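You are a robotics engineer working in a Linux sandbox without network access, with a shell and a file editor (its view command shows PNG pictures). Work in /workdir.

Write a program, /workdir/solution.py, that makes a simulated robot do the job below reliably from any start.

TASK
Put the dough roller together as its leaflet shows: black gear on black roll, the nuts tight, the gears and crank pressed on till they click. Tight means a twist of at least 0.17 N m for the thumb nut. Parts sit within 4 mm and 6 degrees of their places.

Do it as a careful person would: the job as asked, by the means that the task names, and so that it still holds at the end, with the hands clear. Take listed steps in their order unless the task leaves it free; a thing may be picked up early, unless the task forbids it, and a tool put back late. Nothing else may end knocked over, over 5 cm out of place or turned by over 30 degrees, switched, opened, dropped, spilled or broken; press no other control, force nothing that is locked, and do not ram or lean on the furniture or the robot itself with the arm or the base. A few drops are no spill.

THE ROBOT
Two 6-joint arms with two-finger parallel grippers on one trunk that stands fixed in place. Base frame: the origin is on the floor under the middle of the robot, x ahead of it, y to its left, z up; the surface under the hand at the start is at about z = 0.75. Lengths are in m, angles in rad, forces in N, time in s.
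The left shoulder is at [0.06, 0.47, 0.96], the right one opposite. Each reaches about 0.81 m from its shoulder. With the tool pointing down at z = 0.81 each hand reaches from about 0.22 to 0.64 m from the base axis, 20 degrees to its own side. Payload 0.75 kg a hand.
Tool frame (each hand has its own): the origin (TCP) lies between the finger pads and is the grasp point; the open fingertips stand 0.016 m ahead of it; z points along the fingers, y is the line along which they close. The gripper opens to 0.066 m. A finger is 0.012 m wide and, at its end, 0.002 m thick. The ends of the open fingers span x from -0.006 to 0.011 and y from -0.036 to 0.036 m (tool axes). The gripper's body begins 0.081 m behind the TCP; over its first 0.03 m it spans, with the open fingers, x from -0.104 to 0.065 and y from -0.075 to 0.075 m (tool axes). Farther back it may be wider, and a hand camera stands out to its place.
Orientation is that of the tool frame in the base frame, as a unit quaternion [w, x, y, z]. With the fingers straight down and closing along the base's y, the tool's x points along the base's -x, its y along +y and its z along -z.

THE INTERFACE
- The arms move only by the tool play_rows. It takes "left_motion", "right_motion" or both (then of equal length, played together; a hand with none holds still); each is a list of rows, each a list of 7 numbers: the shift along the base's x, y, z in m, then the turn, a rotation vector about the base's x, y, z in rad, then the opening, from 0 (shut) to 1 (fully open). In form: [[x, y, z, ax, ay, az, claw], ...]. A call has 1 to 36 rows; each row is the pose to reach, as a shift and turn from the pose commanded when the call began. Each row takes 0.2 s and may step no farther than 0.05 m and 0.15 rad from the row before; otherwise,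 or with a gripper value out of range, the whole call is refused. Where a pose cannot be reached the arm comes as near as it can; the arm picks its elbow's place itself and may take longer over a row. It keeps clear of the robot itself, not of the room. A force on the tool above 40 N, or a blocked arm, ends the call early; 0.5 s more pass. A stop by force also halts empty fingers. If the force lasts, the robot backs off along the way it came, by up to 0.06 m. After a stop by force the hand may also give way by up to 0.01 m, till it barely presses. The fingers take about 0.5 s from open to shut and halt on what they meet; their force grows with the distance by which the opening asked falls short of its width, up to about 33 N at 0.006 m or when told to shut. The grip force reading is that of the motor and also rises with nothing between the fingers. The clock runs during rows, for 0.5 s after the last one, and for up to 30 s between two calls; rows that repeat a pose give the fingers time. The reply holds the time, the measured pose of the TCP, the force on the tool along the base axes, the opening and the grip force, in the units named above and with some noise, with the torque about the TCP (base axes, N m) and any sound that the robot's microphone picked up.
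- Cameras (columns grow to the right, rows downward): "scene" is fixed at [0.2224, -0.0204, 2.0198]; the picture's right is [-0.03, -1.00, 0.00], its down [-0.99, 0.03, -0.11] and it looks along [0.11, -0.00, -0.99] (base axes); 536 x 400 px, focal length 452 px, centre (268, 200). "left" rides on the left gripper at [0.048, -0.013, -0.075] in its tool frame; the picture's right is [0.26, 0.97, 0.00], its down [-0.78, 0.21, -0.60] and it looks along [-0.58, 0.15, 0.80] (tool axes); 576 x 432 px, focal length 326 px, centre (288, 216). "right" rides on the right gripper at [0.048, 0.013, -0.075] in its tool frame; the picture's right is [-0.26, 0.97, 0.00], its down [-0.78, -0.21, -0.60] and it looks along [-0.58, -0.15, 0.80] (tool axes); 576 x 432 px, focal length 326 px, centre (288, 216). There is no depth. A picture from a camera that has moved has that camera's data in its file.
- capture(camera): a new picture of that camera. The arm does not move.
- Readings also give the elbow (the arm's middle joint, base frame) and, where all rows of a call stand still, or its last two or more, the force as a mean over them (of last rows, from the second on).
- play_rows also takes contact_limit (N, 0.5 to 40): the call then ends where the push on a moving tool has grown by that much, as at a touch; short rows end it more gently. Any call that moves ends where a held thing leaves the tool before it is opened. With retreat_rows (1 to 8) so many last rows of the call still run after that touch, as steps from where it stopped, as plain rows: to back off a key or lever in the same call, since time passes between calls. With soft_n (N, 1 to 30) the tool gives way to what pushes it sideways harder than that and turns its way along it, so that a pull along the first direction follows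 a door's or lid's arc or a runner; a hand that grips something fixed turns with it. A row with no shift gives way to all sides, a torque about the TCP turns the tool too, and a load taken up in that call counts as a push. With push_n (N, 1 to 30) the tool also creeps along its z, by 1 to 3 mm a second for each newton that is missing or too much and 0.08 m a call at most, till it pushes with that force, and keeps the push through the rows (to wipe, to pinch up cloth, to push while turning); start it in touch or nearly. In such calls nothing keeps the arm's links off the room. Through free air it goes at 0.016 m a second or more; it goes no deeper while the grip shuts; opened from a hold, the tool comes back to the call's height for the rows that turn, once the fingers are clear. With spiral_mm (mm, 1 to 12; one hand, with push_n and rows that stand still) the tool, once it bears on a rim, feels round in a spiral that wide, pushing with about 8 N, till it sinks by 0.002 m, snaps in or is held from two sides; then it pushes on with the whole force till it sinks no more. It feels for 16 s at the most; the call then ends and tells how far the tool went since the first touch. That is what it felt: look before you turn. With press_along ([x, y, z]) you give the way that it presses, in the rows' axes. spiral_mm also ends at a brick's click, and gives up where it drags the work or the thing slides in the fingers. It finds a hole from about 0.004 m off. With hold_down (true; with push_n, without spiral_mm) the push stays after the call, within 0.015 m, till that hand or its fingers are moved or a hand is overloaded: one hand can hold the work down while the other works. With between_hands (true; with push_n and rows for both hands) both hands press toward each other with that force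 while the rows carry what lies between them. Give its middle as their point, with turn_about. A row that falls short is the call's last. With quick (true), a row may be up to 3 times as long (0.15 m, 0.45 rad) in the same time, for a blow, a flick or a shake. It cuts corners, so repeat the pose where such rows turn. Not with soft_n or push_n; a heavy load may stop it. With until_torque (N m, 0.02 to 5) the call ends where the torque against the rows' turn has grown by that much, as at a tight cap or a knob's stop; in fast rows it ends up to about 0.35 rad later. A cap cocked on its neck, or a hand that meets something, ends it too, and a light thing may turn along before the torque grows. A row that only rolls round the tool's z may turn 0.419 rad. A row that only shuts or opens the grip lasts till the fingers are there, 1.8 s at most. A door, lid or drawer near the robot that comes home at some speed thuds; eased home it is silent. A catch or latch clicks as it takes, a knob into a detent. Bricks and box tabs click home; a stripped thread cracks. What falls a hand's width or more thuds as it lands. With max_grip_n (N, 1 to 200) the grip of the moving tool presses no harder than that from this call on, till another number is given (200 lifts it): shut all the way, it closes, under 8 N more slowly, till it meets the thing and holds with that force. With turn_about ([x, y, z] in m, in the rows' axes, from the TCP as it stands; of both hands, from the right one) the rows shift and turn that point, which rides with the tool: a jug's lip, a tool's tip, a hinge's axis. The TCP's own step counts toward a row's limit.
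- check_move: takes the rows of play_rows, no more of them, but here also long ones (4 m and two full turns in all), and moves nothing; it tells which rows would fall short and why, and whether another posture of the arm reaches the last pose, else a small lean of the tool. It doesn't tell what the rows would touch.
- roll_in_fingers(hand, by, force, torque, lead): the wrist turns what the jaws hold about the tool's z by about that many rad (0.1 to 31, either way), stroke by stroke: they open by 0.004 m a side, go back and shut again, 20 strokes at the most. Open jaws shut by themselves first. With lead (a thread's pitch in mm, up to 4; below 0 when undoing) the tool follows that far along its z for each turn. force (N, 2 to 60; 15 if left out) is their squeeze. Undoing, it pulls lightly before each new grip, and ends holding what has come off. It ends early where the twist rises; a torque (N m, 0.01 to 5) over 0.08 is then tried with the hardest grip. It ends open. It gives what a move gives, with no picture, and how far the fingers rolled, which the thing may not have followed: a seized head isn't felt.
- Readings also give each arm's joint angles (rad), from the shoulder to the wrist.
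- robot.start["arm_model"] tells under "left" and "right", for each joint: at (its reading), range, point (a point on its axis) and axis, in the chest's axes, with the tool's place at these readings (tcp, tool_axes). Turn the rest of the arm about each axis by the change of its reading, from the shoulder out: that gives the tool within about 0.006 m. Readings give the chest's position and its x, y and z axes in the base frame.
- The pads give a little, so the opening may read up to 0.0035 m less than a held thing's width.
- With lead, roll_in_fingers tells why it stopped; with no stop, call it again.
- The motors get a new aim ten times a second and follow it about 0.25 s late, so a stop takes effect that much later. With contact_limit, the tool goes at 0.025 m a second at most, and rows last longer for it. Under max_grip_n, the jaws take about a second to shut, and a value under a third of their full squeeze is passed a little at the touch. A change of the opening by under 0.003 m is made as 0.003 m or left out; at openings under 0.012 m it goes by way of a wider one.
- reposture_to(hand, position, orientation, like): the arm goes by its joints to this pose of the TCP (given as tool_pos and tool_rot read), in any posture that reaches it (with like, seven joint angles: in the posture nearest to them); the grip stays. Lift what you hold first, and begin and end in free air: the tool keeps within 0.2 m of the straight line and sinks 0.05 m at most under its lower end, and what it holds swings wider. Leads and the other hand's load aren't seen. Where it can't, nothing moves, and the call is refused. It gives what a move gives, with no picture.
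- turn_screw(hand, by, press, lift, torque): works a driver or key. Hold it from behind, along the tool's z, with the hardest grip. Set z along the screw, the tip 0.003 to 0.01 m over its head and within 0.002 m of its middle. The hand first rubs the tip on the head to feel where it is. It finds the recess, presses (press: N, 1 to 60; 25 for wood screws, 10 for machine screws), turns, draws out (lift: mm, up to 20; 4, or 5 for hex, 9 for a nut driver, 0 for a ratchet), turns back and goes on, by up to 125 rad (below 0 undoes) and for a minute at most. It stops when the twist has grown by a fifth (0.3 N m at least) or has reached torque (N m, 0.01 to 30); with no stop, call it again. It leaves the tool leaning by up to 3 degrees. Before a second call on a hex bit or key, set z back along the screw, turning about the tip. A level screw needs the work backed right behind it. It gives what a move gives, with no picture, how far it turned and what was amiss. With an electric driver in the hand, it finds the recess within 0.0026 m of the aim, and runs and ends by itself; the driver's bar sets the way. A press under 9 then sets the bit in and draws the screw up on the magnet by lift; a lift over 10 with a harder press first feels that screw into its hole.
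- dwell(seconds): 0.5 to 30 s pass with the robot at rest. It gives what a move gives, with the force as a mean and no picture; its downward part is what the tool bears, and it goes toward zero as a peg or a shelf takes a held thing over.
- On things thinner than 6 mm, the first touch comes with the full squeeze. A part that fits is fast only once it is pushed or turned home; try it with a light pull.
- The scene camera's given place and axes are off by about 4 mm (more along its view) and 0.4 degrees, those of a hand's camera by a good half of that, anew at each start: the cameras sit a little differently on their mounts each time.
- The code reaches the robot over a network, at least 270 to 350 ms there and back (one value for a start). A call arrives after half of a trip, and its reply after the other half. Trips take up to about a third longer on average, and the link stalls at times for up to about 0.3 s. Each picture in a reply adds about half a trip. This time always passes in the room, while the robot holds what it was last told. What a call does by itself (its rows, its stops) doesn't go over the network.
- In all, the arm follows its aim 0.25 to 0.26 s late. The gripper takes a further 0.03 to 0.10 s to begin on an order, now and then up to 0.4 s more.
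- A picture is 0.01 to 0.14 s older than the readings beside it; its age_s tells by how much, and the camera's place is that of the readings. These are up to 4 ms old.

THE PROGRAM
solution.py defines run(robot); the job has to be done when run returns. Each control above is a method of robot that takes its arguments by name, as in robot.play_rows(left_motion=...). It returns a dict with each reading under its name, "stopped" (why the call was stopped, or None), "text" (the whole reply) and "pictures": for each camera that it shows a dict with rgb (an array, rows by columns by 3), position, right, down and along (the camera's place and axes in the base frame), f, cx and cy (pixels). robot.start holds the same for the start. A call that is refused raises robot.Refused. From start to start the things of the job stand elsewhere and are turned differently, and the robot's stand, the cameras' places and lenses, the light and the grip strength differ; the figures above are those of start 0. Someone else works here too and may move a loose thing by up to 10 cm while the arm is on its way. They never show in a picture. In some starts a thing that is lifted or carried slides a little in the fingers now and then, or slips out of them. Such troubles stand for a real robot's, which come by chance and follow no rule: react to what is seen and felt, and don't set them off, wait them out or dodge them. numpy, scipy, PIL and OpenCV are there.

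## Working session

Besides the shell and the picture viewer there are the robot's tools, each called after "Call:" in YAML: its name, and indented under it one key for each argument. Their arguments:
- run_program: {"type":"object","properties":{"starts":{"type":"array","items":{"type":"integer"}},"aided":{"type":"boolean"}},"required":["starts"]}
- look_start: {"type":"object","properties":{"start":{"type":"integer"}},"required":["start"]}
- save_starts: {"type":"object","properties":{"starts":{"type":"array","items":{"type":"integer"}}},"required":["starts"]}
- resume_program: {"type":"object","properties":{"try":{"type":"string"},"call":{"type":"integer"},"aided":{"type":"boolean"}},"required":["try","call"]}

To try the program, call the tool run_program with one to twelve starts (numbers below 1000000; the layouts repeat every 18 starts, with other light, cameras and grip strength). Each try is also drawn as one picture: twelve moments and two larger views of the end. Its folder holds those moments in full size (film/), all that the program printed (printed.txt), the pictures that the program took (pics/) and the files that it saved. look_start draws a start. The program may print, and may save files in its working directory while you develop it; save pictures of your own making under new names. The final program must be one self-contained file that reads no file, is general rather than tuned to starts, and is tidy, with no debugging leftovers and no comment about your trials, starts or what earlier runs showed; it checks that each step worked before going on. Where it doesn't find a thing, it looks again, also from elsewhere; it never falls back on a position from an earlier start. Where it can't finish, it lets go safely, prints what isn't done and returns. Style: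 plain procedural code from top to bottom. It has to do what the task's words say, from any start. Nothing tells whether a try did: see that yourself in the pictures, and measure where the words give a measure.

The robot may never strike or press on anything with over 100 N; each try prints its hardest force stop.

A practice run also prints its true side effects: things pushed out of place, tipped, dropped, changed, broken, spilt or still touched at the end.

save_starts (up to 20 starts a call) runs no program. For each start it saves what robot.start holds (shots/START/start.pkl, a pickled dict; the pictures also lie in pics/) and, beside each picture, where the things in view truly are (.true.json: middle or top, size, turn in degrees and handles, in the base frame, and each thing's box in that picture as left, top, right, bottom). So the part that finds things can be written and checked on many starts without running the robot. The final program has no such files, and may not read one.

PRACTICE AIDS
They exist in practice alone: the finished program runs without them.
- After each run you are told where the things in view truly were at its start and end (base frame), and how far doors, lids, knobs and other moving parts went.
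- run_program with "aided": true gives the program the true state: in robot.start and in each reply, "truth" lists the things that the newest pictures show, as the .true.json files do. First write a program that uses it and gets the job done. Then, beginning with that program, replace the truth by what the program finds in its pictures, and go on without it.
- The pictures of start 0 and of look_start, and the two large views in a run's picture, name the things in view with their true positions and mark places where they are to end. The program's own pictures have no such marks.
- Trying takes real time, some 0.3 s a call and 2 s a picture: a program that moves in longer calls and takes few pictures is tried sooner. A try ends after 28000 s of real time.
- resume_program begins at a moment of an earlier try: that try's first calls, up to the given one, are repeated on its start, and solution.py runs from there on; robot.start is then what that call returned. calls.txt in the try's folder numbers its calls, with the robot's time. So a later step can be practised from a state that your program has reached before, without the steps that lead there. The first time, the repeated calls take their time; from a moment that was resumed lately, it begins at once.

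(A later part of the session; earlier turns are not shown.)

```bash
cd /workdir && cat src/40_vision.py
```

```text
# ---------------------------------------------------------------- pictures

THINGS = []
CASTS = {}
SCENE_CALIBRATION = np.zeros(6)
DIRECTIONS = unit([(np.cos(2.39996 * k) * np.sqrt(1 - z * z), np.sin(2.39996 * k) * np.sqrt(1 - z * z), z)
                   for k, z in enumerate(np.linspace(-0.995, 0.995, 200))])


def project(view, points):
    """Pixels and depths of points in the base frame."""
    P = (points - view['T'][:3, 3]) @ view['T'][:3, :3]
    return P[..., :2] / np.maximum(P[..., 2:], 1e-3) * view['f'] + view['centre'], P[..., 2]


def pixels(image, uv):
    uv = np.asarray(uv, np.float32)
    grid = uv if uv.ndim == 3 else uv[None]
    return cv2.remap(image, grid, None, cv2.INTER_LINEAR).reshape(uv.shape[:-1] + image.shape[2:])


def in_sight(view, points):
    """Whether points lie in the part of the picture that the robot itself leaves free."""
    uv, depth = project(view, points)
    ij = np.clip(uv + 0.5, 0, np.array(view['free'].shape[::-1]) - 1).astype(int)
    return (view['free'][ij[..., 1], ij[..., 0]] > 0) & (depth > 0.02)


def finger_poses(tool, width):
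    """The second finger is the mirror image of the first."""
    return [tool @ np.diag([1, s, 1, 1]) @ pose((0, width / 2, 0)) for s in (1, -1)]


def paint_over(view, image, points, margin):
    """Blanks the convex outline of some points."""
    uv, depth = project(view, points)
    if np.sum(depth > 0.004) > 2:
        hull = cv2.convexHull(np.clip(uv[depth > 0.004], -5000, 5000).round().astype(np.int32))
        cv2.fillConvexPoly(image, hull, 0)
        cv2.polylines(image, [hull], True, 0, 2 * margin + 1)


def place_view(view):
    """Works out the camera's true pose and which pixels the robot itself leaves free."""
    arm = view['arm']
    view['free'] = np.pad(np.full(view['size'] - 6, 255, np.uint8), 3)
    if arm:
        tool, finger = tool_pose(arm, view['joints'][arm['hand']]), KINDS['finger']
        view['T'] = tool @ arm['mount']
        for T in finger_poses(tool, view['width']):
            for solid in range(2):
                paint_over(view, view['free'], apply(T, finger['edge'][finger['source'][:, 0] == solid]), 3)
    else:
        view['T'] = nudged(view['given'], SCENE_CALIBRATION)
    for other in ARMS.values():
        if other is not arm:
            q = view['joints'][other['hand']]
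            centres, radii = arm_balls(other, q + joint_error(other, q))
            for (u, v), depth, radius in zip(*project(view, centres), radii[:-3] if other['held'] else radii):
                if depth > radius + 0.02 and abs(u) + abs(v) < 5000:
                    cv2.circle(view['free'], (int(u), int(v)), int(1.1 * view['f'] * radius / depth), 0, -1)


def make_view(camera, picture):
    """A picture with its colour cast taken out, and where it was taken from."""
    arm = ARMS.get(camera)
    view = dict(arm=arm, f=picture['f'], centre=np.array([picture['cx'], picture['cy']]) - 0.5, given=camera_as_given(picture),
                size=np.array(picture['rgb'].shape[:2]), spread=(1.5 * MM, 0.0015), blur=1.0)
    if arm:
        arm['q'] = joints_at(arm, arm['q'], view['given'] @ inv(arm['given mount']), np.array([3e-3] + [5e-5] * 3 + [2e-4] * 3))
        view.update(width=arm['width'], spread=(0.7 * MM, 0.003))
    view['joints'] = {hand: ARMS[hand]['q'] for hand in ARMS}
    place_view(view)
    rgb = picture['rgb'].astype(np.float32) + 8
    logs = np.log(cv2.blur(rgb, (4, 4))[::4, ::4][view['free'][::4, ::4] > 0])
    tints, cast = logs - logs.mean(1, keepdims=True), CASTS.get(camera, np.zeros(3))
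    for window in (0.12, 0.07) if camera in CASTS else (0.25, 0.12, 0.07):
        grey = (norm(tints - cast) < window) & (logs.mean(1) > 4.2)
        cast = np.median(tints[grey], 0) if grey.sum() > 200 else cast
    CASTS.setdefault(camera, cast)
    view['image'] = np.clip(cv2.GaussianBlur(np.sqrt(rgb / np.exp(cast)) * 15, (0, 0), 0.7) + 0.5, 0, 255).astype(np.uint8)
    view['level'] = np.exp(np.percentile(logs.mean(1), 65))
    return view


def arm_balls(arm, q):
    """Balls that roughly fill the arm and its gripper."""
    T, P, _ = chain(arm, q)
    shares = np.linspace(0, 1, 7)[:, None]
    links = [P[..., None, a, :] * (1 - shares) + P[..., None, b, :] * shares for a, b in ((1, 2), (2, 4))]
    hand = np.array([(0, 0, -0.15, 1), (0, 0.045, -0.09, 1), (0, -0.045, -0.09, 1), (0.04, 0, -0.09, 1), (-0.065, 0, -0.125, 1),
                     (0, 0.03, -0.04, 1), (0, -0.03, -0.04, 1), (0, 0, -0.01, 1)])
    return np.concatenate(links + [hand @ np.swapaxes(T[..., :3, :], -1, -2)], -2), np.r_[[0.055] * 7, [0.045] * 12, [0.04] * 3]


def colour_share(view, samples, colour):
    """How far (0 to 1) samples of the picture show this colour."""
    def ramp(x, none, full):
        return np.clip((x - none) / (full - none), 0, 1)

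    def hue_near(middle, width):
        return ramp(np.abs((hue - middle + 180) % 360 - 180), 1.4 * width, 0.7 * width)
    rgb = np.maximum((samples.astype(np.float32).reshape(-1, 1, 3) / 15) ** 2 - 5, 1) / np.float32(view['level'])
    hue, saturation, value = np.moveaxis(cv2.cvtColor(rgb, cv2.COLOR_RGB2HSV).reshape(samples.shape), -1, 0)
    if colour == 'teal':
        return hue_near(168, 25) * ramp(saturation, 0.1, 0.25)
    if colour == 'red':
        return hue_near(2, 14) * ramp(saturation, 0.35, 0.5)
    if colour == 'yellow':
        return hue_near(44, 14) * ramp(saturation, 0.55, 0.72)
    if colour == 'wood':
        return hue_near(33, 14) * ramp(saturation, 0.15, 0.3) * ramp(saturation, 0.75, 0.6)
    if colour == 'black':
        return ramp(value, 0.7, 0.4) * ramp(saturation, 0.45, 0.3)
    if colour == 'white':
        return ramp(value, 0.7, 1.05) * ramp(saturation, 0.3, 0.18)
    return ramp(saturation, 0.3, 0.15)


def edge_strength(slope):
    return slope ** 2 / (slope ** 2 + 2.5 ** 2)


def unblocked(view, points, others):
    """Whether the camera has a free sight of each point, past the robot and past other things."""
    free, eye = in_sight(view, points), view['T'][:3, 3]
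    for thing in others:
        back, shape = inv(thing['T']), thing['shape']
        rays, towards = unit(points - eye), apply(thing['T'], shape['middle']) - eye
        near = free & (norm(np.cross(rays, towards)) < shape['radius'])
        if near.any():
            free[near] = ~hidden(shape, apply(back, points[near]), apply(back, eye))
    return free


# ---------------------------------------------------------------- searching a picture for a shape

def evenly(index, count):
    return index[np.linspace(0, len(index) - 1, count).astype(int)] if len(index) else np.zeros(count, int)


def colour_probes(shape, eye, edges, margin):
    """Points that should show the shape's main colour, and points just beside its outline that should not."""
    skin = np.flatnonzero((shape['colour'] == shape['tint']) & (np.sum(shape['normal'] * unit(eye - shape['skin']), 1) > 0.25))
    skin = shape['skin'][evenly(skin, 120)]
    edges = evenly(edges, 80)
    across = unit(np.cross(shape['tangent'][edges], eye - shape['edge'][edges])) * margin
    beside = np.vstack([shape['edge'][edges] + across, shape['edge'][edges] - across])
    far = beside + unit(beside - eye) * 2 * shape['radius']
    return skin[evenly(np.flatnonzero(~hidden(shape, skin, eye)), 40)], beside[evenly(np.flatnonzero(~hidden(shape, far, eye)), 30)]


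def probes(shape, direction):
    """What to look for from one of the set directions: 90 edge points, their ways, 40 points inside and 30 outside."""
    if direction not in shape['probes']:
        eye = shape['middle'] + DIRECTIONS[direction] * max(0.3, 3 * shape['radius'])
        index, outline = visible_edges(shape, eye)
        ways = unit(np.cross(shape['tangent'][index], DIRECTIONS[direction]))
        shares = np.cumsum((1 + outline) * norm(np.cross(shape['tangent'][index], DIRECTIONS[direction]))
                           / np.sqrt(np.sum(np.abs(ways @ ways.T) > 0.85, 1) + 5))
        edges = index[np.searchsorted(shares, (np.arange(90) + 0.5) / 90 * shares[-1])]
        inside, outside = colour_probes(shape, eye, index[outline], max(3 * MM, 0.12 * shape['radius']))
        shape['probes'][direction] = np.vstack([shape['edge'][edges], inside, outside,
                                                shape['edge'][edges] + MM * shape['tangent'][edges]]).astype(np.float32)
    return shape['probes'][direction]


def evidence_maps(view, near, size, colour):
    """The picture as the virtual camera near sees it: eight maps of edges by their direction, and one of the colour."""
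    grid = np.stack(np.meshgrid(np.arange(size), np.arange(size)), -1)
    rays = np.dstack([(grid - near['centre']) / near['f'], np.ones((size, size))])
    uv = project(view, apply(near['T'], rays))[0]
    shrink = view['f'] / near['f']
    image = pixels(cv2.GaussianBlur(view['image'], (0, 0), 0.3 * shrink) if shrink > 1.5 else view['image'], uv).astype(np.float32)
    free = cv2.erode(pixels(view['free'], uv), np.ones((3, 3))) > 200
    dx, dy = cv2.Sobel(image, -1, 1, 0) / 8, cv2.Sobel(image, -1, 0, 1) / 8
    xx, xy, yy = (dx * dx).mean(2), (dx * dy).mean(2), (dy * dy).mean(2)
    strength, angle = edge_strength(np.sqrt(np.hypot(xx - yy, 2 * xy))) * free, np.arctan2(2 * xy, xx - yy)
    maps = []
    for k in range(8):
        edges = cv2.GaussianBlur(cv2.dilate(strength * np.maximum(-np.cos(angle - k * np.pi / 4), 0) ** 2, np.ones((2, 2)), anchor=(0, 0)), (0, 0), 0.9)
        edges = cv2.blur(edges, (2, 2))
        maps.append(edges - 0.7 * cv2.blur(edges, (15, 15)) + 0.1 * ~free)
    maps.append(np.where(free, cv2.GaussianBlur(colour_share(view, image, colour), (0, 0), 0.8), 0.5))
    return np.array(maps, np.float32)


def scan(view, shape, guesses, reach, count):
    """The best of many guessed poses, each tried at all shifts across the line of sight up to reach: [(score, pose)]."""
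    eye = view['T'][:3, 3]
    middles = guesses[:, :3, :] @ np.r_[shape['middle'], 1]
    along, distance = unit(middles.mean(0) - eye), norm(middles - eye).min()
    across = unit(np.cross(view['T'][:3, 1], along))
    pixel = max(distance / view['f'], shape['radius'] / (28 if shape['radius'] < 0.1 else 60))
    shift = int(reach / pixel) + 1
    half = int(1.3 * shape['radius'] / pixel) + 4
    near = dict(T=pose(eye, np.c_[across, np.cross(along, across), along]), f=distance / pixel, centre=np.full(2, half + shift))
    maps = evidence_maps(view, near, 2 * (half + shift) + 1, shape['tint'])
    windows = np.lib.stride_tricks.sliding_window_view(maps, (2 * shift + 1,) * 2, (1, 2))
    weight = 0.3 if shape['tint'] in ('steel', 'white') else 0.6
    weights = np.r_[[1 / 90] * 90, [weight / 40] * 40, [-weight / 30] * 30].astype(np.float32)
    directions = np.argmax(np.einsum('nji,nj->ni', guesses[:, :3, :3], eye - middles) @ DIRECTIONS.T, 1)
    found = []
    for direction in np.unique(directions):
        batch = guesses[directions == direction]
        uv = project(near, probes(shape, direction) @ np.swapaxes(batch[:, :3, :3], 1, 2) + batch[:, None, :3, 3])[0]
        ways = uv[:, 160:] - uv[:, :90]
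        channels = np.c_[np.round(np.arctan2(ways[..., 1], ways[..., 0]) / (np.pi / 8)).astype(int) % 8, np.full((len(batch), 70), 8)]
        corners = np.clip(np.round(uv[:, :160]).astype(int) - shift, 0, 2 * half)
        for T, channel, corner in zip(batch, channels, corners):
            scores = weights @ windows[channel, corner[:, 1], corner[:, 0]].reshape(160, -1)
            found.append((scores.max(), T, np.array(divmod(scores.argmax(), 2 * shift + 1))[::-1] - shift))
    best = []
    for score, T, offset in sorted(found, key=lambda f: -f[0])[:40 * count]:
        T = nudged(T, np.r_[0, 0, 0, np.cross(along, unit(near['T'][:3, :3] @ np.r_[offset / near['f'], 1]))], eye)
        if len(best) < count and all(mismatch(shape, T, other) > 4 * pixel for _, other in best):
            best.append((score, T))
    return best


def aligned(shape, T, like):
    """Of the poses that look the same as T, the one nearest to like."""
    if shape['round_about'] is not None:
        a, b = like[:3, :3] @ shape['round_about'], T[:3, :3] @ shape['round_about']
        axis = np.cross(a, b)
        return pose(T[:3, 3], turn(unit(axis + 1e-9 * like[:3, 1]) * np.arctan2(norm(axis), a @ b)) @ like[:3, :3])
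    if shape['twofold'] and np.sum(T[:3, :2] * like[:3, :2]) < 0:
        return T @ np.diag([-1, -1, 1, 1])
    return T


def mismatch(shape, T, other):
    """How far the shape's corners lie apart between two poses, at the most."""
    return norm(apply(aligned(shape, T, other), shape['corners']) - apply(other, shape['corners'])).max()


# ---------------------------------------------------------------- fitting a shape's edges to pictures

def edges_in_view(view, shape, T, others):
    eye = apply(inv(T), view['T'][:3, 3])
    index, outline = visible_edges(shape, eye)
    keep = unblocked(view, apply(T, shape['edge'][index]), others)
    keep &= norm(np.cross(shape['tangent'][index], unit(eye - shape['edge'][index]))) > 0.25
    index, outline = index[keep], outline[keep]
    gap = np.median(norm(np.diff(project(view, apply(T, shape['edge'][index]))[0], axis=0))) if len(index) > 1 else 3
    pick = evenly(np.arange(len(index)), min(len(index), 500, int(len(index) * gap / 3) + 1)) if len(index) else []
    return index[pick], outline[pick]


def edge_matches(view, shape, T, index, outline, growth, reach):
    """For each edge sample: the three strongest edges across it (offset, weight), and how it moves with the pose and the outline's growth."""
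    points = apply(T, shape['edge'][index])
    uv, depth = project(view, points)
    along = unit(project(view, points + shape['tangent'][index] @ T[:3, :3].T * 1e-4)[0] - uv)
    across = along[:, ::-1] * (-1, 1)
    push = np.c_[across, -np.sum(across * (uv - view['centre']), 1) / view['f']] * (view['f'] / depth[:, None]) @ view['T'][:3, :3].T
    outward = outline * np.sign(np.sum(push * (shape['sides'][index].sum(1) @ T[:3, :3].T), 1))
    steps = np.arange(-reach - 1, reach + 1.1, 0.5)
    grid = uv[:, None] + across[:, None] * (steps + growth * outward[:, None])[..., None]
    profile = sum(pixels(view['image'], grid + k * along[:, None]).astype(np.float32) for k in (-1.5, 0, 1.5)) / 3
    slope = np.sqrt(np.mean((profile[:, 2:] - profile[:, :-2]) ** 2, 2)) * (pixels(view['free'], grid[:, 1:-1]) > 0)
    before, here, after = slope[:, :-2], slope[:, 1:-1], slope[:, 2:]
    weights = np.where((here > before) & (here >= after), edge_strength(here) * (0.3 + 0.7 * here / (here.max(1, keepdims=True) + 1e-6)), 0)
    offsets = steps[2:-2] + np.clip(0.25 * (before - after) / np.minimum(before - 2 * here + after, -1e-6), -0.5, 0.5)
    best = np.argsort(-weights, 1)[:, :3]
    return np.take_along_axis(offsets, best, 1), np.take_along_axis(weights, best, 1), np.c_[push, np.cross(points - T[:3, 3], push), outward]


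def lever(pivot, point):
    """Turns a nudge about the pivot into the same nudge about the point."""
    L = np.eye(6)
    L[:3, 3:] = np.cross(point - pivot, np.eye(3))
    return L


def camera_doubt(view, point, scale=1):
    """Covariance of a pose at this point that comes from the doubt about the camera's own pose."""
    L = lever(view['T'][:3, 3], point)
    return L @ np.diag(np.repeat(view['spread'], 3) ** 2) @ L.T * scale ** 2


def belief(spreads, R=np.eye(3)):
    """The information matrix of a pose with these spreads (three shifts, three turns) along the axes R."""
    A = np.kron(np.eye(2), R)
    return A @ np.diag(np.array(spreads, float) ** -2) @ A.T


def fit(views, shape, T, prior, reaches=(6, 4, 3, 2), others=(), doubt=1):
    """Refines a pose on the edges in some views. Each view may see it a little shifted, as its camera's pose is not exact,
    and with its outline a little grown or shrunk, as blur does that."""
    expected, n = T, len(views)
    seen, growths = [T] * n, np.zeros(n)
    links = [np.linalg.inv(camera_doubt(view, T[:3, 3], scale)) for view, scale in zip(views, np.ones(n) * doubt)]
    firmness = [(view['blur'] * max(0.35 * MM * view['f'] / norm(apply(T, shape['middle']) - view['T'][:3, 3]), 0.4)) ** -2 for view in views]
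    for step, reach in enumerate(reaches):
        if step % 2 == 0:
            samples = [edges_in_view(view, shape, S, others) for view, S in zip(views, seen)]
        matches = [edge_matches(view, shape, S, index, outline, growth, reach) if len(index) > 4 else None
                   for view, S, (index, outline), growth in zip(views, seen, samples, growths)]
        base, pull = np.zeros((n + 1, 7, n + 1, 7)), np.zeros((n + 1, 7))
        base[n, :6, n, :6], base[n, 6, n, 6], pull[n, :6] = prior + sum(links), 1, prior @ difference(expected, T)
        for k, link in enumerate(links):
            base[k, :6, k, :6], base[k, :6, n, :6], base[n, :6, k, :6], base[k, 6, k, 6] = link, -link, -link, firmness[k]
            pull[k] = np.r_[link @ difference(T, seen[k]), -firmness[k] * growths[k]]
            pull[n, :6] -= pull[k, :6]
        x = np.zeros((n + 1, 7))
        for width in np.maximum(reach * np.array([0.6, 0.45, 0.3, 0.25]), 0.7):
            H, g, informations = base.copy(), pull.copy(), np.zeros((n, 6, 6))
            for k, match in enumerate(matches):
                if match:
                    offsets, weights, J = match
                    shares = weights * np.exp(-0.5 * ((offsets - (J @ x[k])[:, None]) / width) ** 2)
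                    shares *= 0.4 / (shares.sum(1, keepdims=True) + 0.3)
                    own = J.T * shares.sum(1) @ J
                    H[k, :, k] += own
                    g[k] += J.T @ np.sum(shares * offsets, 1)
                    informations[k] = own[:6, :6] - np.outer(own[6, :6], own[6, :6]) / (own[6, 6] + firmness[k])
            x = np.linalg.solve(H.reshape(7 * n + 7, -1), g.ravel()).reshape(-1, 7)
        T, seen, growths = nudged(T, x[n, :6]), [nudged(S, move[:6]) for S, move in zip(seen, x)], growths + x[:n, 6]
    hits = [np.max(m[1] * np.exp(-0.5 * (m[0] - (m[2] @ move)[:, None]) ** 2), 1) if m else np.zeros(0) for m, move in zip(matches, x)]
    return dict(T=T, seen=seen, informations=informations, growths=growths, counts=np.array([len(h) for h in hits]),
                edges=np.array([h.mean() if len(h) else 0 for h in hits]))


def colour_fit(view, shape, T, others):
    """How much of the shape's colour lies inside its outline, and how much beside it."""
    eye = apply(inv(T), view['T'][:3, 3])
    index, outline = visible_edges(shape, eye)
    shares = []
    for points in colour_probes(shape, eye, index[outline], 3.5 * norm(eye) / view['f']):
        points = apply(T, points)
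        points = points[unblocked(view, points, others)]
        shares.append(colour_share(view, pixels(view['image'], project(view, points)[0]), shape['tint']).mean() if len(points) > 3 else 0.5)
    return shares
```

```bash
cd /workdir && cat src/75_handling.py
```

```text
# ---------------------------------------------------------------- picking up and putting down

def sight(thing):
    """Looks once more at a part that the hand is about to take. Returns its pose as this hand sees it from here."""
    shape, views, others = thing['shape'], thing['views'], all_but(thing)
    lean = 0.004 if lies_flat(shape, thing['T']) else 0.05
    found = fit(views, shape, thing['T'], belief([0.004] * 3 + [lean, lean, 0.1]), (10, 7, 5, 3, 2), others, 1.8)
    last = judge(views[-1:], shape, dict(counts=found['counts'][-1:], edges=found['edges'][-1:], seen=found['seen'][-1:]), others)
    note('  sight', round(last['quality'], 2), found['counts'][-1], difference(found['seen'][-1], thing['T'])[:3] * 1000)  #dev
    snap('sight', views[-1:], shape, found['seen'][-1:])  #dev
    if last['quality'] < 0.3 or mismatch(shape, found['seen'][-1], thing['T']) > 0.012:
        raise Setback(f"the {shape['name']} is not where it was")
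    return aligned(shape, found['seen'][-1], thing['T'])


def grip(arm, grasp):
    """Shuts the fingers and checks that they have met something as wide as the grasp."""
    set_fingers(arm, 0, 2)
    note('  grip', round(arm['width'] * 1000, 1), 'of', round(grasp['width'] * 1000, 1))  #dev
    return max(grasp['width'] - 0.005, 0.3 * grasp['width']) < arm['width'] < grasp['width'] + 0.004


def let_go(arm, opening):
    """Eases the arm, opens the fingers and draws the hand back."""
    thing, arm['held'] = arm['held'], None
    if thing:
        thing.update(T=tool_of(arm) @ thing['in hand'], state='loose', views=[])
    follow(arm, arm['q'], hold=0)
    set_fingers(arm, opening, 2)
    tools = np.array([backed(tool_of(arm), share * STAND_OFF) for share in (1, 0.7, 0.4, 0.2)])
    rooms = np.where(np.isfinite(postures(arm, tools)).any((1, 2)), hand_room(tools, opening, obstacles()), -1)
    glide(arm, tools[np.minimum(rooms, 0.003).argmax()], 0.008)


def approach(thing, hold):
    """Brings the open hand round a part, steered by its camera. Returns the part's pose as the hand last saw it."""
    arm, grasp, shape = hold['arm'], hold['grasp'], thing['shape']
    on_part, T = inv(thing['T']) @ hold['tool'], thing['T']
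    park(other_arm(arm))
    arm['claw'] = grasp['opening'] / OPEN
    travel(arm, straight(arm, backed(hold['tool'], STAND_OFF), 0.02, hold['q'])[-1])
    near = 0.004 + min(0.02, np.max(TIP - apply(inv(on_part), shape['corners'])[:, 2]))
    for distance in (near + 0.004, near):
        thing['views'] = thing['views'][-3:] + [look(arm['hand'])]
        T = sight(thing)
        tool = T @ on_part
        if distance > near:
            glide(arm, backed(tool, distance))
        else:
            line_up(arm, backed(tool, distance), tool[:3, 3], tool[:3, 2], 0.02, max(0.0005, (grasp['opening'] - grasp['width']) / 12))
    low = room_gap(apply(hold['tool'], hand_points(grasp['opening'])[:8])).min() < 0.0012
    glide(arm, shifted(tool, -0.004 * EZ * low), 0.005, None if low else 0.0012)
    note('  at grasp', difference(tool_of(arm), tool)[:3] * 1000, 'low' * int(low))  #dev
    return T


def centred(tool, T, grasp):
    """The part's pose in tool axes once the shutting fingers have squared it between them."""
    in_hand = inv(tool) @ T
    planned = inv(grasp['tools'][0])
    point, axis = apply(in_hand, grasp['point']), in_hand[:3, :3] @ planned[1, :3]
    return nudged(in_hand, np.r_[-point[1] * EY, np.cross(axis, EY)], point)


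def check_grip(arm):
    """Notices if the fingers have lost what they held."""
    thing = arm['held']
    if thing and arm['width'] < max(thing['gripped'] - 0.0045, 0.4 * thing['gripped']):
        T = tool_of(arm) @ thing['in hand']
        corners = apply(T, thing['shape']['corners'])
        thing.update(state='loose', views=[], T=shifted(T, -EZ * (corners[:, 2] - floor_under(corners)).min()))
        thing['grasp']['cost'] += 1
        arm['held'] = None
        raise Setback(f"the {thing['shape']['name']} has slipped out of the fingers")


def see_held(arm, view):
    """Finds the held part's pose in the fingers. It is taken to lie as it was gripped unless the picture clearly says otherwise."""
    check_grip(arm)
    thing, tool = arm['held'], tool_pose(arm, view['joints'][arm['hand']])
    shape, expected, pad = thing['shape'], tool @ thing['as gripped'], apply(tool, (0, 0, 0.01))
    L = lever(expected[:3, 3], pad)

    def fitted(slide, spin, spreads, reaches):
        guess = nudged(expected, np.r_[tool[:3, [0, 2]] @ slide, spin * tool[:3, 1]], pad)
        return judge([view], shape, fit([view], shape, guess, L.T @ belief(spreads, tool[:3, :3]) @ L, reaches, (), 0.05), ())
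    found = fitted((0, 0), 0, [0.001, 0.0003, 0.001, 0.005, 0.006, 0.005], (9, 6, 4, 3, 2))
    doubtful = found['quality'] < 0.9 * thing.get('held quality', 0.62)
    fits = [fitted((0, 0), spin, [0.002, 0.0004, 0.002, 0.04, 0.06, 0.03], (16, 11, 7, 4, 3, 2)) for spin in [0] + [0.1, -0.1, 0.25, -0.25] * int(doubtful)]
    fits += [fitted(slide, 0, [0.003, 0.0004, 0.003, 0.01, 0.02, 0.01], (14, 10, 7, 4, 3, 2)) for slide in list(circle(0.006, sides=6)) * int(doubtful)]
    slid = max(fits, key=lambda f: f['quality'])
    note('  held', round(found['quality'], 2), round(slid['quality'], 2), found['counts'], len(fits), *[difference(inv(tool) @ aligned(shape, f['T'], expected), thing['as gripped']) * [1000, 1000, 1000, 57, 57, 57] for f in (found, slid)], round(arm['width'] * 1000, 1))  #dev
    if slid['quality'] > max(found['quality'] + 0.04, 0.3):
        if mismatch(shape, slid['T'], found['T']) > 0.002:
            thing['correction'] = np.eye(4)
        found = slid
        thing['as gripped'] = inv(tool) @ aligned(shape, slid['T'], expected)
    snap('held', [view], shape, found['seen'])  #dev
    if found['quality'] > 0.25:
        thing['in hand'] = inv(tool) @ aligned(shape, found['T'], expected) @ thing['correction']
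        thing['held quality'] = max(found['quality'], thing.get('held quality', 0.62) - 0.03)
    thing['T'] = tool @ thing['in hand']


def pick(thing, hold):
    arm, grasp = hold['arm'], hold['grasp']
    twin = inv(thing['T']) @ hold['T']
    T = approach(thing, hold) @ twin
    tool = tool_of(arm)
    if not grip(arm, grasp):
        grasp['cost'] += 0.5
        let_go(arm, grasp['opening'])
        raise Setback(f"the fingers missed the {thing['shape']['name']}")
    thing.pop('held quality', None)
    thing.update({'state': 'held', 'gripped': arm['width'], 'grasp': grasp, 'taken from': hold, 'correction': np.eye(4)})
    thing['in hand'] = thing['as gripped'] = centred(tool, T, grasp)
    arm['held'] = thing
    glide(arm, shifted(tool_of(arm), -way_out(thing)), 0.006)
    thing.pop('way', None)
    see_held(arm, look(arm['hand']))


def tool_for(arm, T):
    return T @ inv(arm['held']['in hand'])


def carry_to(arm, T, like):
    """Carries the held part through free air to a pose and looks at it there."""
    travel(arm, nearest_posture(arm, tool_for(arm, T), like))
    view = look(arm['hand'])
    see_held(arm, view)
    return view


def set_down(arm, hold):
    """Stands the held part on the table."""
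    thing = arm['held']
    carry_to(arm, shifted(hold['T'], 0.035 * EZ), hold['q'])
    glide(arm, tool_for(arm, shifted(hold['T'], 0.004 * EZ)), 0.008)
    for depth in (0.003, 0.006):
        goal = tool_for(arm, shifted(hold['T'], -depth * EZ))
        follow(arm, straight(arm, goal, 0.002))
        note('  down', depth, difference(tool_of(arm), goal)[:3] * 1000)  #dev
        if tool_of(arm)[2, 3] - goal[2, 3] > 0.002:
            break
    let_go(arm, thing['grasp']['opening'])
    thing['T'] = settled(thing['shape'], thing['T'])


def put_down(arm):
    """Frees the hand: stands the part on a free spot as it is held now, or else puts it back."""
    thing = arm['held']
    grasps, cloud = [dict(thing['grasp'], tools=twins_of(thing['shape']) @ inv(thing['in hand']))], obstacles()
    where, h, hold = staging(thing['shape'], grasps, cloud), HANDS.index(arm['hand']), None
    while not hold and where['least'][:, h].min(initial=np.inf) < np.inf:
        hold = settle(where, where['least'][:, h, 0].argmin(), h, 0, grasps, cloud)
    set_down(arm, hold or thing['taken from'])


def touch_height(tool, points):
    """How far the shut hand has to be raised from this pose so that it only just touches some points, and the point that it touches."""
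    for height in np.arange(-0.004, 0.016, 0.0007):
        gaps = hand_gap(apply(inv(shifted(tool, height * EZ)), points), 0)
        if gaps.min() > 0.0005:
            return height, points[gaps.argmin()]
    return np.inf, points[0]


def drag_merit(points, way, cloud):
    """How much a part gains by sliding this way: it comes nearer to an arm, or into the open. Minus infinity if the way is blocked."""
    track = points + way * np.linspace(0, 1, 6)[:, None, None]
    gaps = np.minimum(cloud.query(track)[0], track[..., 1] - TABLE['right']).min(1)
    steps_up = floor_under(track + unit(way) * 0.004) > np.maximum(track[..., 2] - 0.001, floor_under(points) + 0.001)
    if gaps[1:].min() < min(gaps[0], 0.012) or steps_up.any() or not on_table(track[-1], 0.01).all():
        return -np.inf
    before, after = (max(min(norm((p.mean(0) - arm['shoulder'])[:2]) for arm in ARMS.values()), 0.52) for p in track[[0, -1]])
    return before - after + min(gaps[-1], 0.04) - min(gaps[0], 0.04)


def draw_nearer(thing):
    """Slides a part that can't be gripped where it lies, with the shut fingers pressed on it where that won't tip it over."""
    arm, shape, cloud = nearer_arm(middle_of(thing)), thing['shape'], obstacles(thing)
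    points, options = apply(thing['T'], np.vstack([shape['edge'], shape['skin']])), []
    heights, tree = points[:, 2] - floor_under(points), cKDTree(cloud)
    feet = cv2.convexHull((points[heights < heights.min() + 0.003, :2] / MM).astype(np.float32))
    ways = [np.r_[way, 0] for length in (0.04, 0.07, 0.1, 0.14) for way in circle(length)]
    merits = np.array([drag_merit(points[::4], way, tree) for way in ways])
    for k in RNG.choice(np.argsort(-merits)[:8], 600):
        tip, way = points[RNG.integers(len(points))], ways[k]
        out = tip - arm['shoulder']
        R = turns(2, np.arctan2(out[1], out[0]) + RNG.normal(0, 0.3)) @ turns(1, np.pi - RNG.uniform(0, 1)) @ turns(2, np.pi * RNG.integers(2))
        tool = pose(tip - R @ (0.003, 0, TIP), R)
        if merits[k] > -np.inf and np.isfinite(postures(arm, shifted(tool, 0.01 * unit(out)))).any():
            near = nearby(points, tip[None], 0.04)
            (height, touch), ahead = touch_height(tool, near), touch_height(shifted(tool, 0.004 * unit(way)), near)[0]
            foot = touch + unit(way) * 0.6 * (touch[2] - floor_under(touch[None])[0])
            margin = cv2.pointPolygonTest(feet, tuple(foot[:2] / MM), True) * MM
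            if max(height, ahead) < np.inf:
                lever_arm = abs(np.cross(unit(way), touch - points.mean(0))[2])
                tool, righting = shifted(tool, height * EZ), np.cross(R[:, 2], -EZ) * 4 * max(-way @ unit(out), 0)
                options.append((0.3 * merits[k] + min(margin, 0.012) + 3 * min(margin, 0) + 3 * min(ahead - height, 0.002) - 0.3 * lever_arm,
                                tool, nudged(tool, np.r_[way, righting], touch), way))
    shut = dict(opening=0, width=0)
    for merit, first, last, way in sorted(options, key=lambda option: -option[0])[:80]:
        q, end = (stance(arm, tool, shut, -0.03 * EZ, cloud, 0.003)[1] for tool in (first, last))
        if q is not None and end is not None and np.abs(q - end).max() < 1.2:
            break
    else:
        raise Setback(f"no way to take hold of the {shape['name']}")
    note('DRAG', shape['name'], round(merit * 1000), way * 1000, first[:3, 2], apply(inv(thing['T']), apply(first, (0.003, 0, TIP))) * 1000)  #dev
    park(other_arm(arm))
    arm['claw'] = 0.0
    travel(arm, straight(arm, shifted(first, 0.03 * EZ), 0.02, q)[-1])
    thing['views'] = thing['views'][-3:] + [look(arm['hand'])]
    error = sight(thing)[:3, 3] - thing['T'][:3, 3]
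    glide(arm, shifted(first, error + 0.008 * EZ), 0.008, 0.002)
    for tool, height, step in ((first, -0.006, 0.003), (last, -0.006, 0.005), (last, 0.03, 0.008)):
        follow(arm, straight(arm, shifted(tool, error + height * EZ), step))
        note('  dragging', difference(tool_of(arm), shifted(tool, error + height * EZ))[:3] * 1000, felt(arm))  #dev
    thing.update(T=shifted(thing['T'], way), views=[])
```

```bash
cd /workdir && cat src/80_fitting.py
```

```text
# ---------------------------------------------------------------- putting parts into their seats

GIVE = np.array([6.4, 3.5, 2.2, 14, 7.4, 75]) * 1e-3
NUT_TWIST = 0.3
WRIST_END = 2.7
PRESSED = ('black gear', 'white gear', 'crank')


def move_frame(T):
    """The frame has been shifted, and with it all that is mounted on it."""
    frame = things_named('frame')[0]
    shift = lying_at(T[:3, 3], np.arctan2(T[1, 0], T[0, 0])) @ inv(lying_at(frame['T'][:3, 3], np.arctan2(frame['T'][1, 0], frame['T'][0, 0])))
    for thing in [frame] + [step['thing'] for step in STEPS if step['thing']]:
        thing['T'] = shift @ thing['T']


def fit_frame(views, others=()):
    """The frame in some views: where it is believed to be or, if that fits clearly better, shifted."""
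    frame = things_named('frame')[0]
    fits = [fit(views, frame['shape'], frame['T'], belief([spread, spread, 0.0003, 0.001, 0.001, 5 * spread]), reaches, all_but(frame) + list(others), 2)
            for spread, reaches in ((0.001, (10, 7, 5, 3, 2)), (0.008, (26, 18, 12, 8, 5, 3, 2)))]
    steady, moved = (found['edges'] @ found['counts'] / (found['counts'].sum() + 20) for found in fits)
    found = fits[int(moved > steady + 0.03)]
    note('  frame', round(steady, 2), round(moved, 2), found['counts'], difference(found['seen'][-1], frame['T']) * [1000, 1000, 1000, 57, 57, 57])  #dev
    snap('frame', views, frame['shape'], found['seen'], all_but(frame))  #dev
    if max(steady, moved) < 0.27 and found['counts'].sum() > 120:
        frame['lost'] = True
        raise Setback('the frame is not where it was')
    if max(steady, moved) > 0.45 and found['counts'].sum() > 120 and mismatch(frame['shape'], fits[1]['T'], frame['T']) > 0.005:
        move_frame(fits[1]['T'])
    return found


def frame_seen(view):
    """The frame's pose as this view shows it, which takes the arm's remaining error out."""
    found = fit_frame([view])
    return found['seen'][0] if found['edges'][0] > 0.25 and found['counts'][0] > 30 else frame_pose()


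def anchor(views, others=()):
    """Sets the cameras' poses right by the frame in their pictures."""
    found = fit_frame(views, others)
    for view, seen, edges, count in zip(views, found['seen'], found['edges'], found['counts']):
        if edges > 0.25 and count > 30:
            view['T'] = frame_pose() @ inv(seen) @ view['T']


def second_look(arm):
    """One camera tells badly how far off the held part is. The other hand's looks from the side, and the part's pose is corrected."""
    thing, helper = arm['held'], other_arm(arm)
    fingers = [solid + EY * arm['width'] / 2 for solid in KINDS['finger']['solids']]
    gripper = dict(shape=make_shape(mirrored(fingers, 1) + [box(*(corners.T.ravel() / MM)) for corners in BODY], 20), T=tool_of(arm))
    others = all_but(thing) + [gripper]
    views = close_views(helper, marks_of(thing), 2, others, [dict(T=tool_of(arm) @ arm['mount'])])
    views.append(look(arm['hand']))
    see_held(arm, views[-1])
    in_camera = inv(views[-1]['T']) @ thing['T']
    anchor(views, [gripper])
    own = views[-1]['T'] @ in_camera
    fits = [judge(views, thing['shape'], fit(views, thing['shape'], own, belief([0.004] * 3 + [0.03] * 3), reaches, others, 0.5), others)
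            for reaches in ((6, 4, 3, 2), (14, 10, 7, 5, 3, 2))]
    found = max(fits, key=lambda f: f['quality'])
    note('  second look', round(found['quality'], 2), found['counts'], found['edges'], difference(inv(frame_pose()) @ aligned(thing['shape'], found['T'], own), inv(frame_pose()) @ own) * [1000, 1000, 1000, 57, 57, 57], truth_error(thing['shape'], found['T']))  #dev
    snap('second', views, thing['shape'], found['seen'], others)  #dev
    if found['quality'] > 0.3 and found['counts'][:-1].sum() > 25:
        change = inv(own) @ aligned(thing['shape'], found['T'], own)
        thing.update({'correction': thing['correction'] @ change, 'in hand': thing['in hand'] @ change})
    park(helper)


def leading_point(shape, T, way):
    """The middle of the side of a part that goes in first."""
    corners = apply(T, shape['corners'])
    return T[:3, 3] + way * np.max((corners - T[:3, 3]) @ way)


def push(arm, tool, way, step=0.002):
    """Moves the tool toward a pose that may lie beyond a contact. Returns how far it stays short of it along the way."""
    follow(arm, straight(arm, tool, step))
    return (tool[:3, 3] - tool_of(arm)[:3, 3]) @ way


def left_to_go(arm, T, way):
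    return (T[:3, 3] - (tool_of(arm) @ arm['held']['in hand'])[:3, 3]) @ way


def seat_seen(arm, place, step):
    """Looks at the held part and the frame. Returns the pose of the seat (place, in the frame's axes) and the way in."""
    view = look(arm['hand'])
    see_held(arm, view)
    frame = frame_seen(view)
    return frame @ place, frame[:3, :3] @ step['way']


def hover(arm, place, step, height, within=0.4 * MM):
    """Lines the held part up with its seat, at a height before it."""
    shape = arm['held']['shape']
    for _ in range(3):
        T, way = seat_seen(arm, place, step)
        tool = tool_for(arm, shifted(T, -way * height))
        far = miss(arm, tool)
        if far > 0.003:
            glide(arm, tool, 0.006)
        line_up(arm, tool, leading_point(shape, shifted(T, -way * height), way), way, min(shape['radius'], 0.05), within)
        if far < 15 * within:
            break
    return T, way


def come_before(arm, hold, place, step):
    """Carries the held part to where it is still clear of the frame, and lines it up there."""
    T, way, cloud = frame_pose() @ place, frame_pose()[:3, :3] @ step['way'], obstacles()
    if hand_room(tool_for(arm, T)[None], arm['held']['grasp']['opening'], cloud)[0] < -0.0015:
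        raise Setback(f"the {step['name']} has turned too far in the fingers")
    height = step['entry'] + 0.013
    q = nearest_posture(arm, tool_for(arm, shifted(T, -way * height)), hold['q'])
    while clearance(arm, q, arm['width'], cloud)[0] < 0.009 and height < step['entry'] + 0.05:
        if not np.any(np.abs(postures(arm, tool_for(arm, shifted(T, -way * (height + 0.005))))[0] - q).max(1) < 0.5):
            break
        height += 0.005
        q = nearest_posture(arm, tool_for(arm, shifted(T, -way * height)), q)
    travel(arm, q)
    if height > step['entry'] + 0.014:
        hover(arm, place, step, height, 0.8 * MM)


def enter(arm, place, step, entry):
    """Starts the held part into its seat, feeling round the place if it meets something. Returns the seat's pose and the way in."""
    across = np.eye(3)[np.abs(step['way']) < 0.5]
    rounds = [(0, 0)] * 3 + list(circle(1.5, sides=4)) + list(circle(3, sides=8))
    for attempt, offset in enumerate(np.array(rounds) @ across * MM):
        if attempt == 0 and step['name'] in FORCE_SECOND: hover(arm, place, step, entry + 0.003); second_look(arm)  #dev
        if attempt == 1:
            second_look(arm)
        T, way = hover(arm, shifted(place, offset), step, entry + 0.003)
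        tool = tool_for(arm, shifted(T, -way * (entry - 0.006)))
        short = push(arm, tool, way)
        note('  entry', offset * 1000, round(short * 1000, 1), difference(tool_of(arm), tool)[:3] * 1000)  #dev
        if short < 0.003:
            return T, way
        glide(arm, shifted(tool_of(arm), -way * 0.006), 0.004)
    raise Setback(f"the {step['name']} does not go in")


def slide_in(arm, T, way, end):
    """Slides the held part on till it is so far from its seat (below 0: bears on it). Returns how far it is from its seat then."""
    for depth in list(np.arange(left_to_go(arm, T, way) - 0.018, max(end, 0) + 0.004, -0.018)) + [0.002] * (end < 0) + [end]:
        short = push(arm, tool_for(arm, shifted(T, -way * depth)), way, 0.003)
        note('  slide', round(depth * 1000), round(short * 1000, 1))  #dev
        if short + depth > 0.003 and short > 0.003:
            short = push(arm, tool_for(arm, shifted(T, -way * (depth + short - 0.012))), way, 0.003)
            note('  harder', round(short * 1000, 1))  #dev
            if short > 0.009:
                break
    return left_to_go(arm, T, way)


def lower_in(arm, place, step, started):
    """Puts a loosely fitting part into its seat. The cover passes the nuts and gears a little aside and is then started anew."""
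    stages = {'cover': [(step['entry'], 2.2 * MM, 0.021), (0.0145, 0, -0.004)]}.get(step['name'], [(step['entry'], 0, -0.004)])
    for entry, aside, end in [(0.005, 0, -0.004)] if started else stages:
        for attempt in range(3):
            T, way = enter(arm, shifted(place, aside * EX), step, entry)
            left = slide_in(arm, T, way, end)
            if left < max(end, 0) + 0.0035 or (attempt == 2 and left < 0.008):
                break
            note('  jammed', round(left * 1000, 1))  #dev
            glide(arm, tool_for(arm, shifted(T, -way * (entry + 0.004))), 0.005)
        else:
            raise Setback(f"the {step['name']} jams")
    return True


def press_on(arm, place, step, started):
    """Presses a gear or the crank along its shaft till it snaps home. The joints are aimed so that the push is straight."""
    T, way = seat_seen(arm, place, step) if started else enter(arm, place, step, step['entry'])
    SOUNDS.clear()
    force, left = 0, left_to_go(arm, T, way)
    for _ in range(40):
        stride = 0.008 if left > 0.012 else 0.003
        aims = aims_along(arm, straight(arm, tool_for(arm, shifted(T, -way * (left - stride))), 0.002))[0]
        play({arm['hand']: aims + GIVE * (way @ jacobian(arm, arm['q'], T[:3, 3] - way * left)[:3]) * force})
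        check_grip(arm)
        gone, left = left - left_to_go(arm, T, way), left_to_go(arm, T, way)
        note('  press', force, 'left', round(left * 1000, 1), felt(arm), difference(tool_of(arm), tool_for(arm, shifted(T, -way * left))) * [1000, 1000, 1000, 57, 57, 57])  #dev
        if any('snap' in sound or 'click' in sound for sound in SOUNDS):
            return True
        if force > 42 or left < -0.012:
            break
        force = force + 4 if gone < 0.4 * stride else max(force - 2 * (gone > stride), 0)
    return False


def tighten(arm):
    """Turns on in small steps with the full grip. Returns whether the twist rose to what a tight nut takes."""
    set_fingers(arm, 0, max_grip_n=200)
    twist = 0
    for turned in range(16):
        reply = spin(arm, 0.06 if twist < 0.18 else 0.03)
        twist = -np.array(reply[arm['hand'] + '_torque']) @ tool_of(arm)[:3, 2]
        note('   twist', round(twist, 2), round(arm['q'][5], 3))  #dev
        if twist > NUT_TWIST:
            return True
        if turned > 3 and twist < 0.11:
            break
    return False


def screw_on(arm, place, step, started):
    """Runs a nut down its stud with strokes of the wrist and tightens it."""
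    T, way = seat_seen(arm, place, step) if started else enter(arm, place, step, step['entry'])
    left = left_to_go(arm, T, way) if started else slide_in(arm, T, way, 0.003)
    tip_height, turned = (T[:3, 3] - tool_for(arm, T)[:3, 3]) @ way, 0
    for _ in range(14):
        set_fingers(arm, 0, max_grip_n=15)
        check_grip(arm)
        before = arm['q'][5] * arm['side']
        stopped = spin(arm, max(WRIST_END - 0.6 - before, 0.01), until_torque=0.12)['stopped']
        turned += arm['q'][5] * arm['side'] - before
        note('  stroke', round(turned, 1), bool(stopped), in_frame(arm), felt(arm))  #dev
        if (stopped or turned > 36 or started) and tighten(arm):
            return True
        set_fingers(arm, arm['held']['grasp']['opening'], max_grip_n=200)
        spin(arm, -WRIST_END - arm['q'][5] * arm['side'])
        left = max(min(left, 0.006 - turned / (2 * np.pi) * MM), 0)
        R = tool_of(arm)[:3, :3]
        tool = pose(T[:3, 3] - way * (tip_height + left / 2), turn(np.cross(R[:, 2], way)) @ R)
        if miss(arm, tool) > 0.0015:
            glide(arm, tool, 0.004, 0.0012)
    return False


def check_seat(arm, thing, step):
    """Measures how a part sits in the frame. Returns its offset from its place: a shift and a turn in the frame's axes."""
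    shape, others = thing['shape'], all_but(thing)
    views = [look(arm['hand'])]
    views += close_views(arm, marks_of(thing), 1, others, views)
    anchor(views)
    home = aligned(shape, frame_pose() @ step['T'], thing['T'])

    def fitted(T, spreads, reaches):
        return judge(views, shape, fit(views, shape, T, belief(spreads), reaches, others, 0.5), others)
    seated = fitted(home, [0.002, 0.002, 0.0005, 0.005, 0.005, 0.02], (5, 4, 3, 2))
    free = max([fitted(T, [0.004] * 3 + [0.08] * 3, (12, 8, 6, 4, 3, 2)) for T in (home, thing['T'])], key=lambda f: f['quality'])
    found = free if free['quality'] > seated['quality'] + 0.04 else seated
    thing.update(T=aligned(shape, found['T'], home), views=views)
    offset = difference(inv(frame_pose()) @ thing['T'], inv(frame_pose()) @ home)
    note('  seat', round(seated['quality'], 2), round(free['quality'], 2), found['counts'], offset * [1000, 1000, 1000, 57, 57, 57], 'truth', truth_seat(step))  #dev
    snap('seat', views, shape, found['seen'], others)  #dev
    return offset if found['quality'] > 0.25 else np.ones(6)
```

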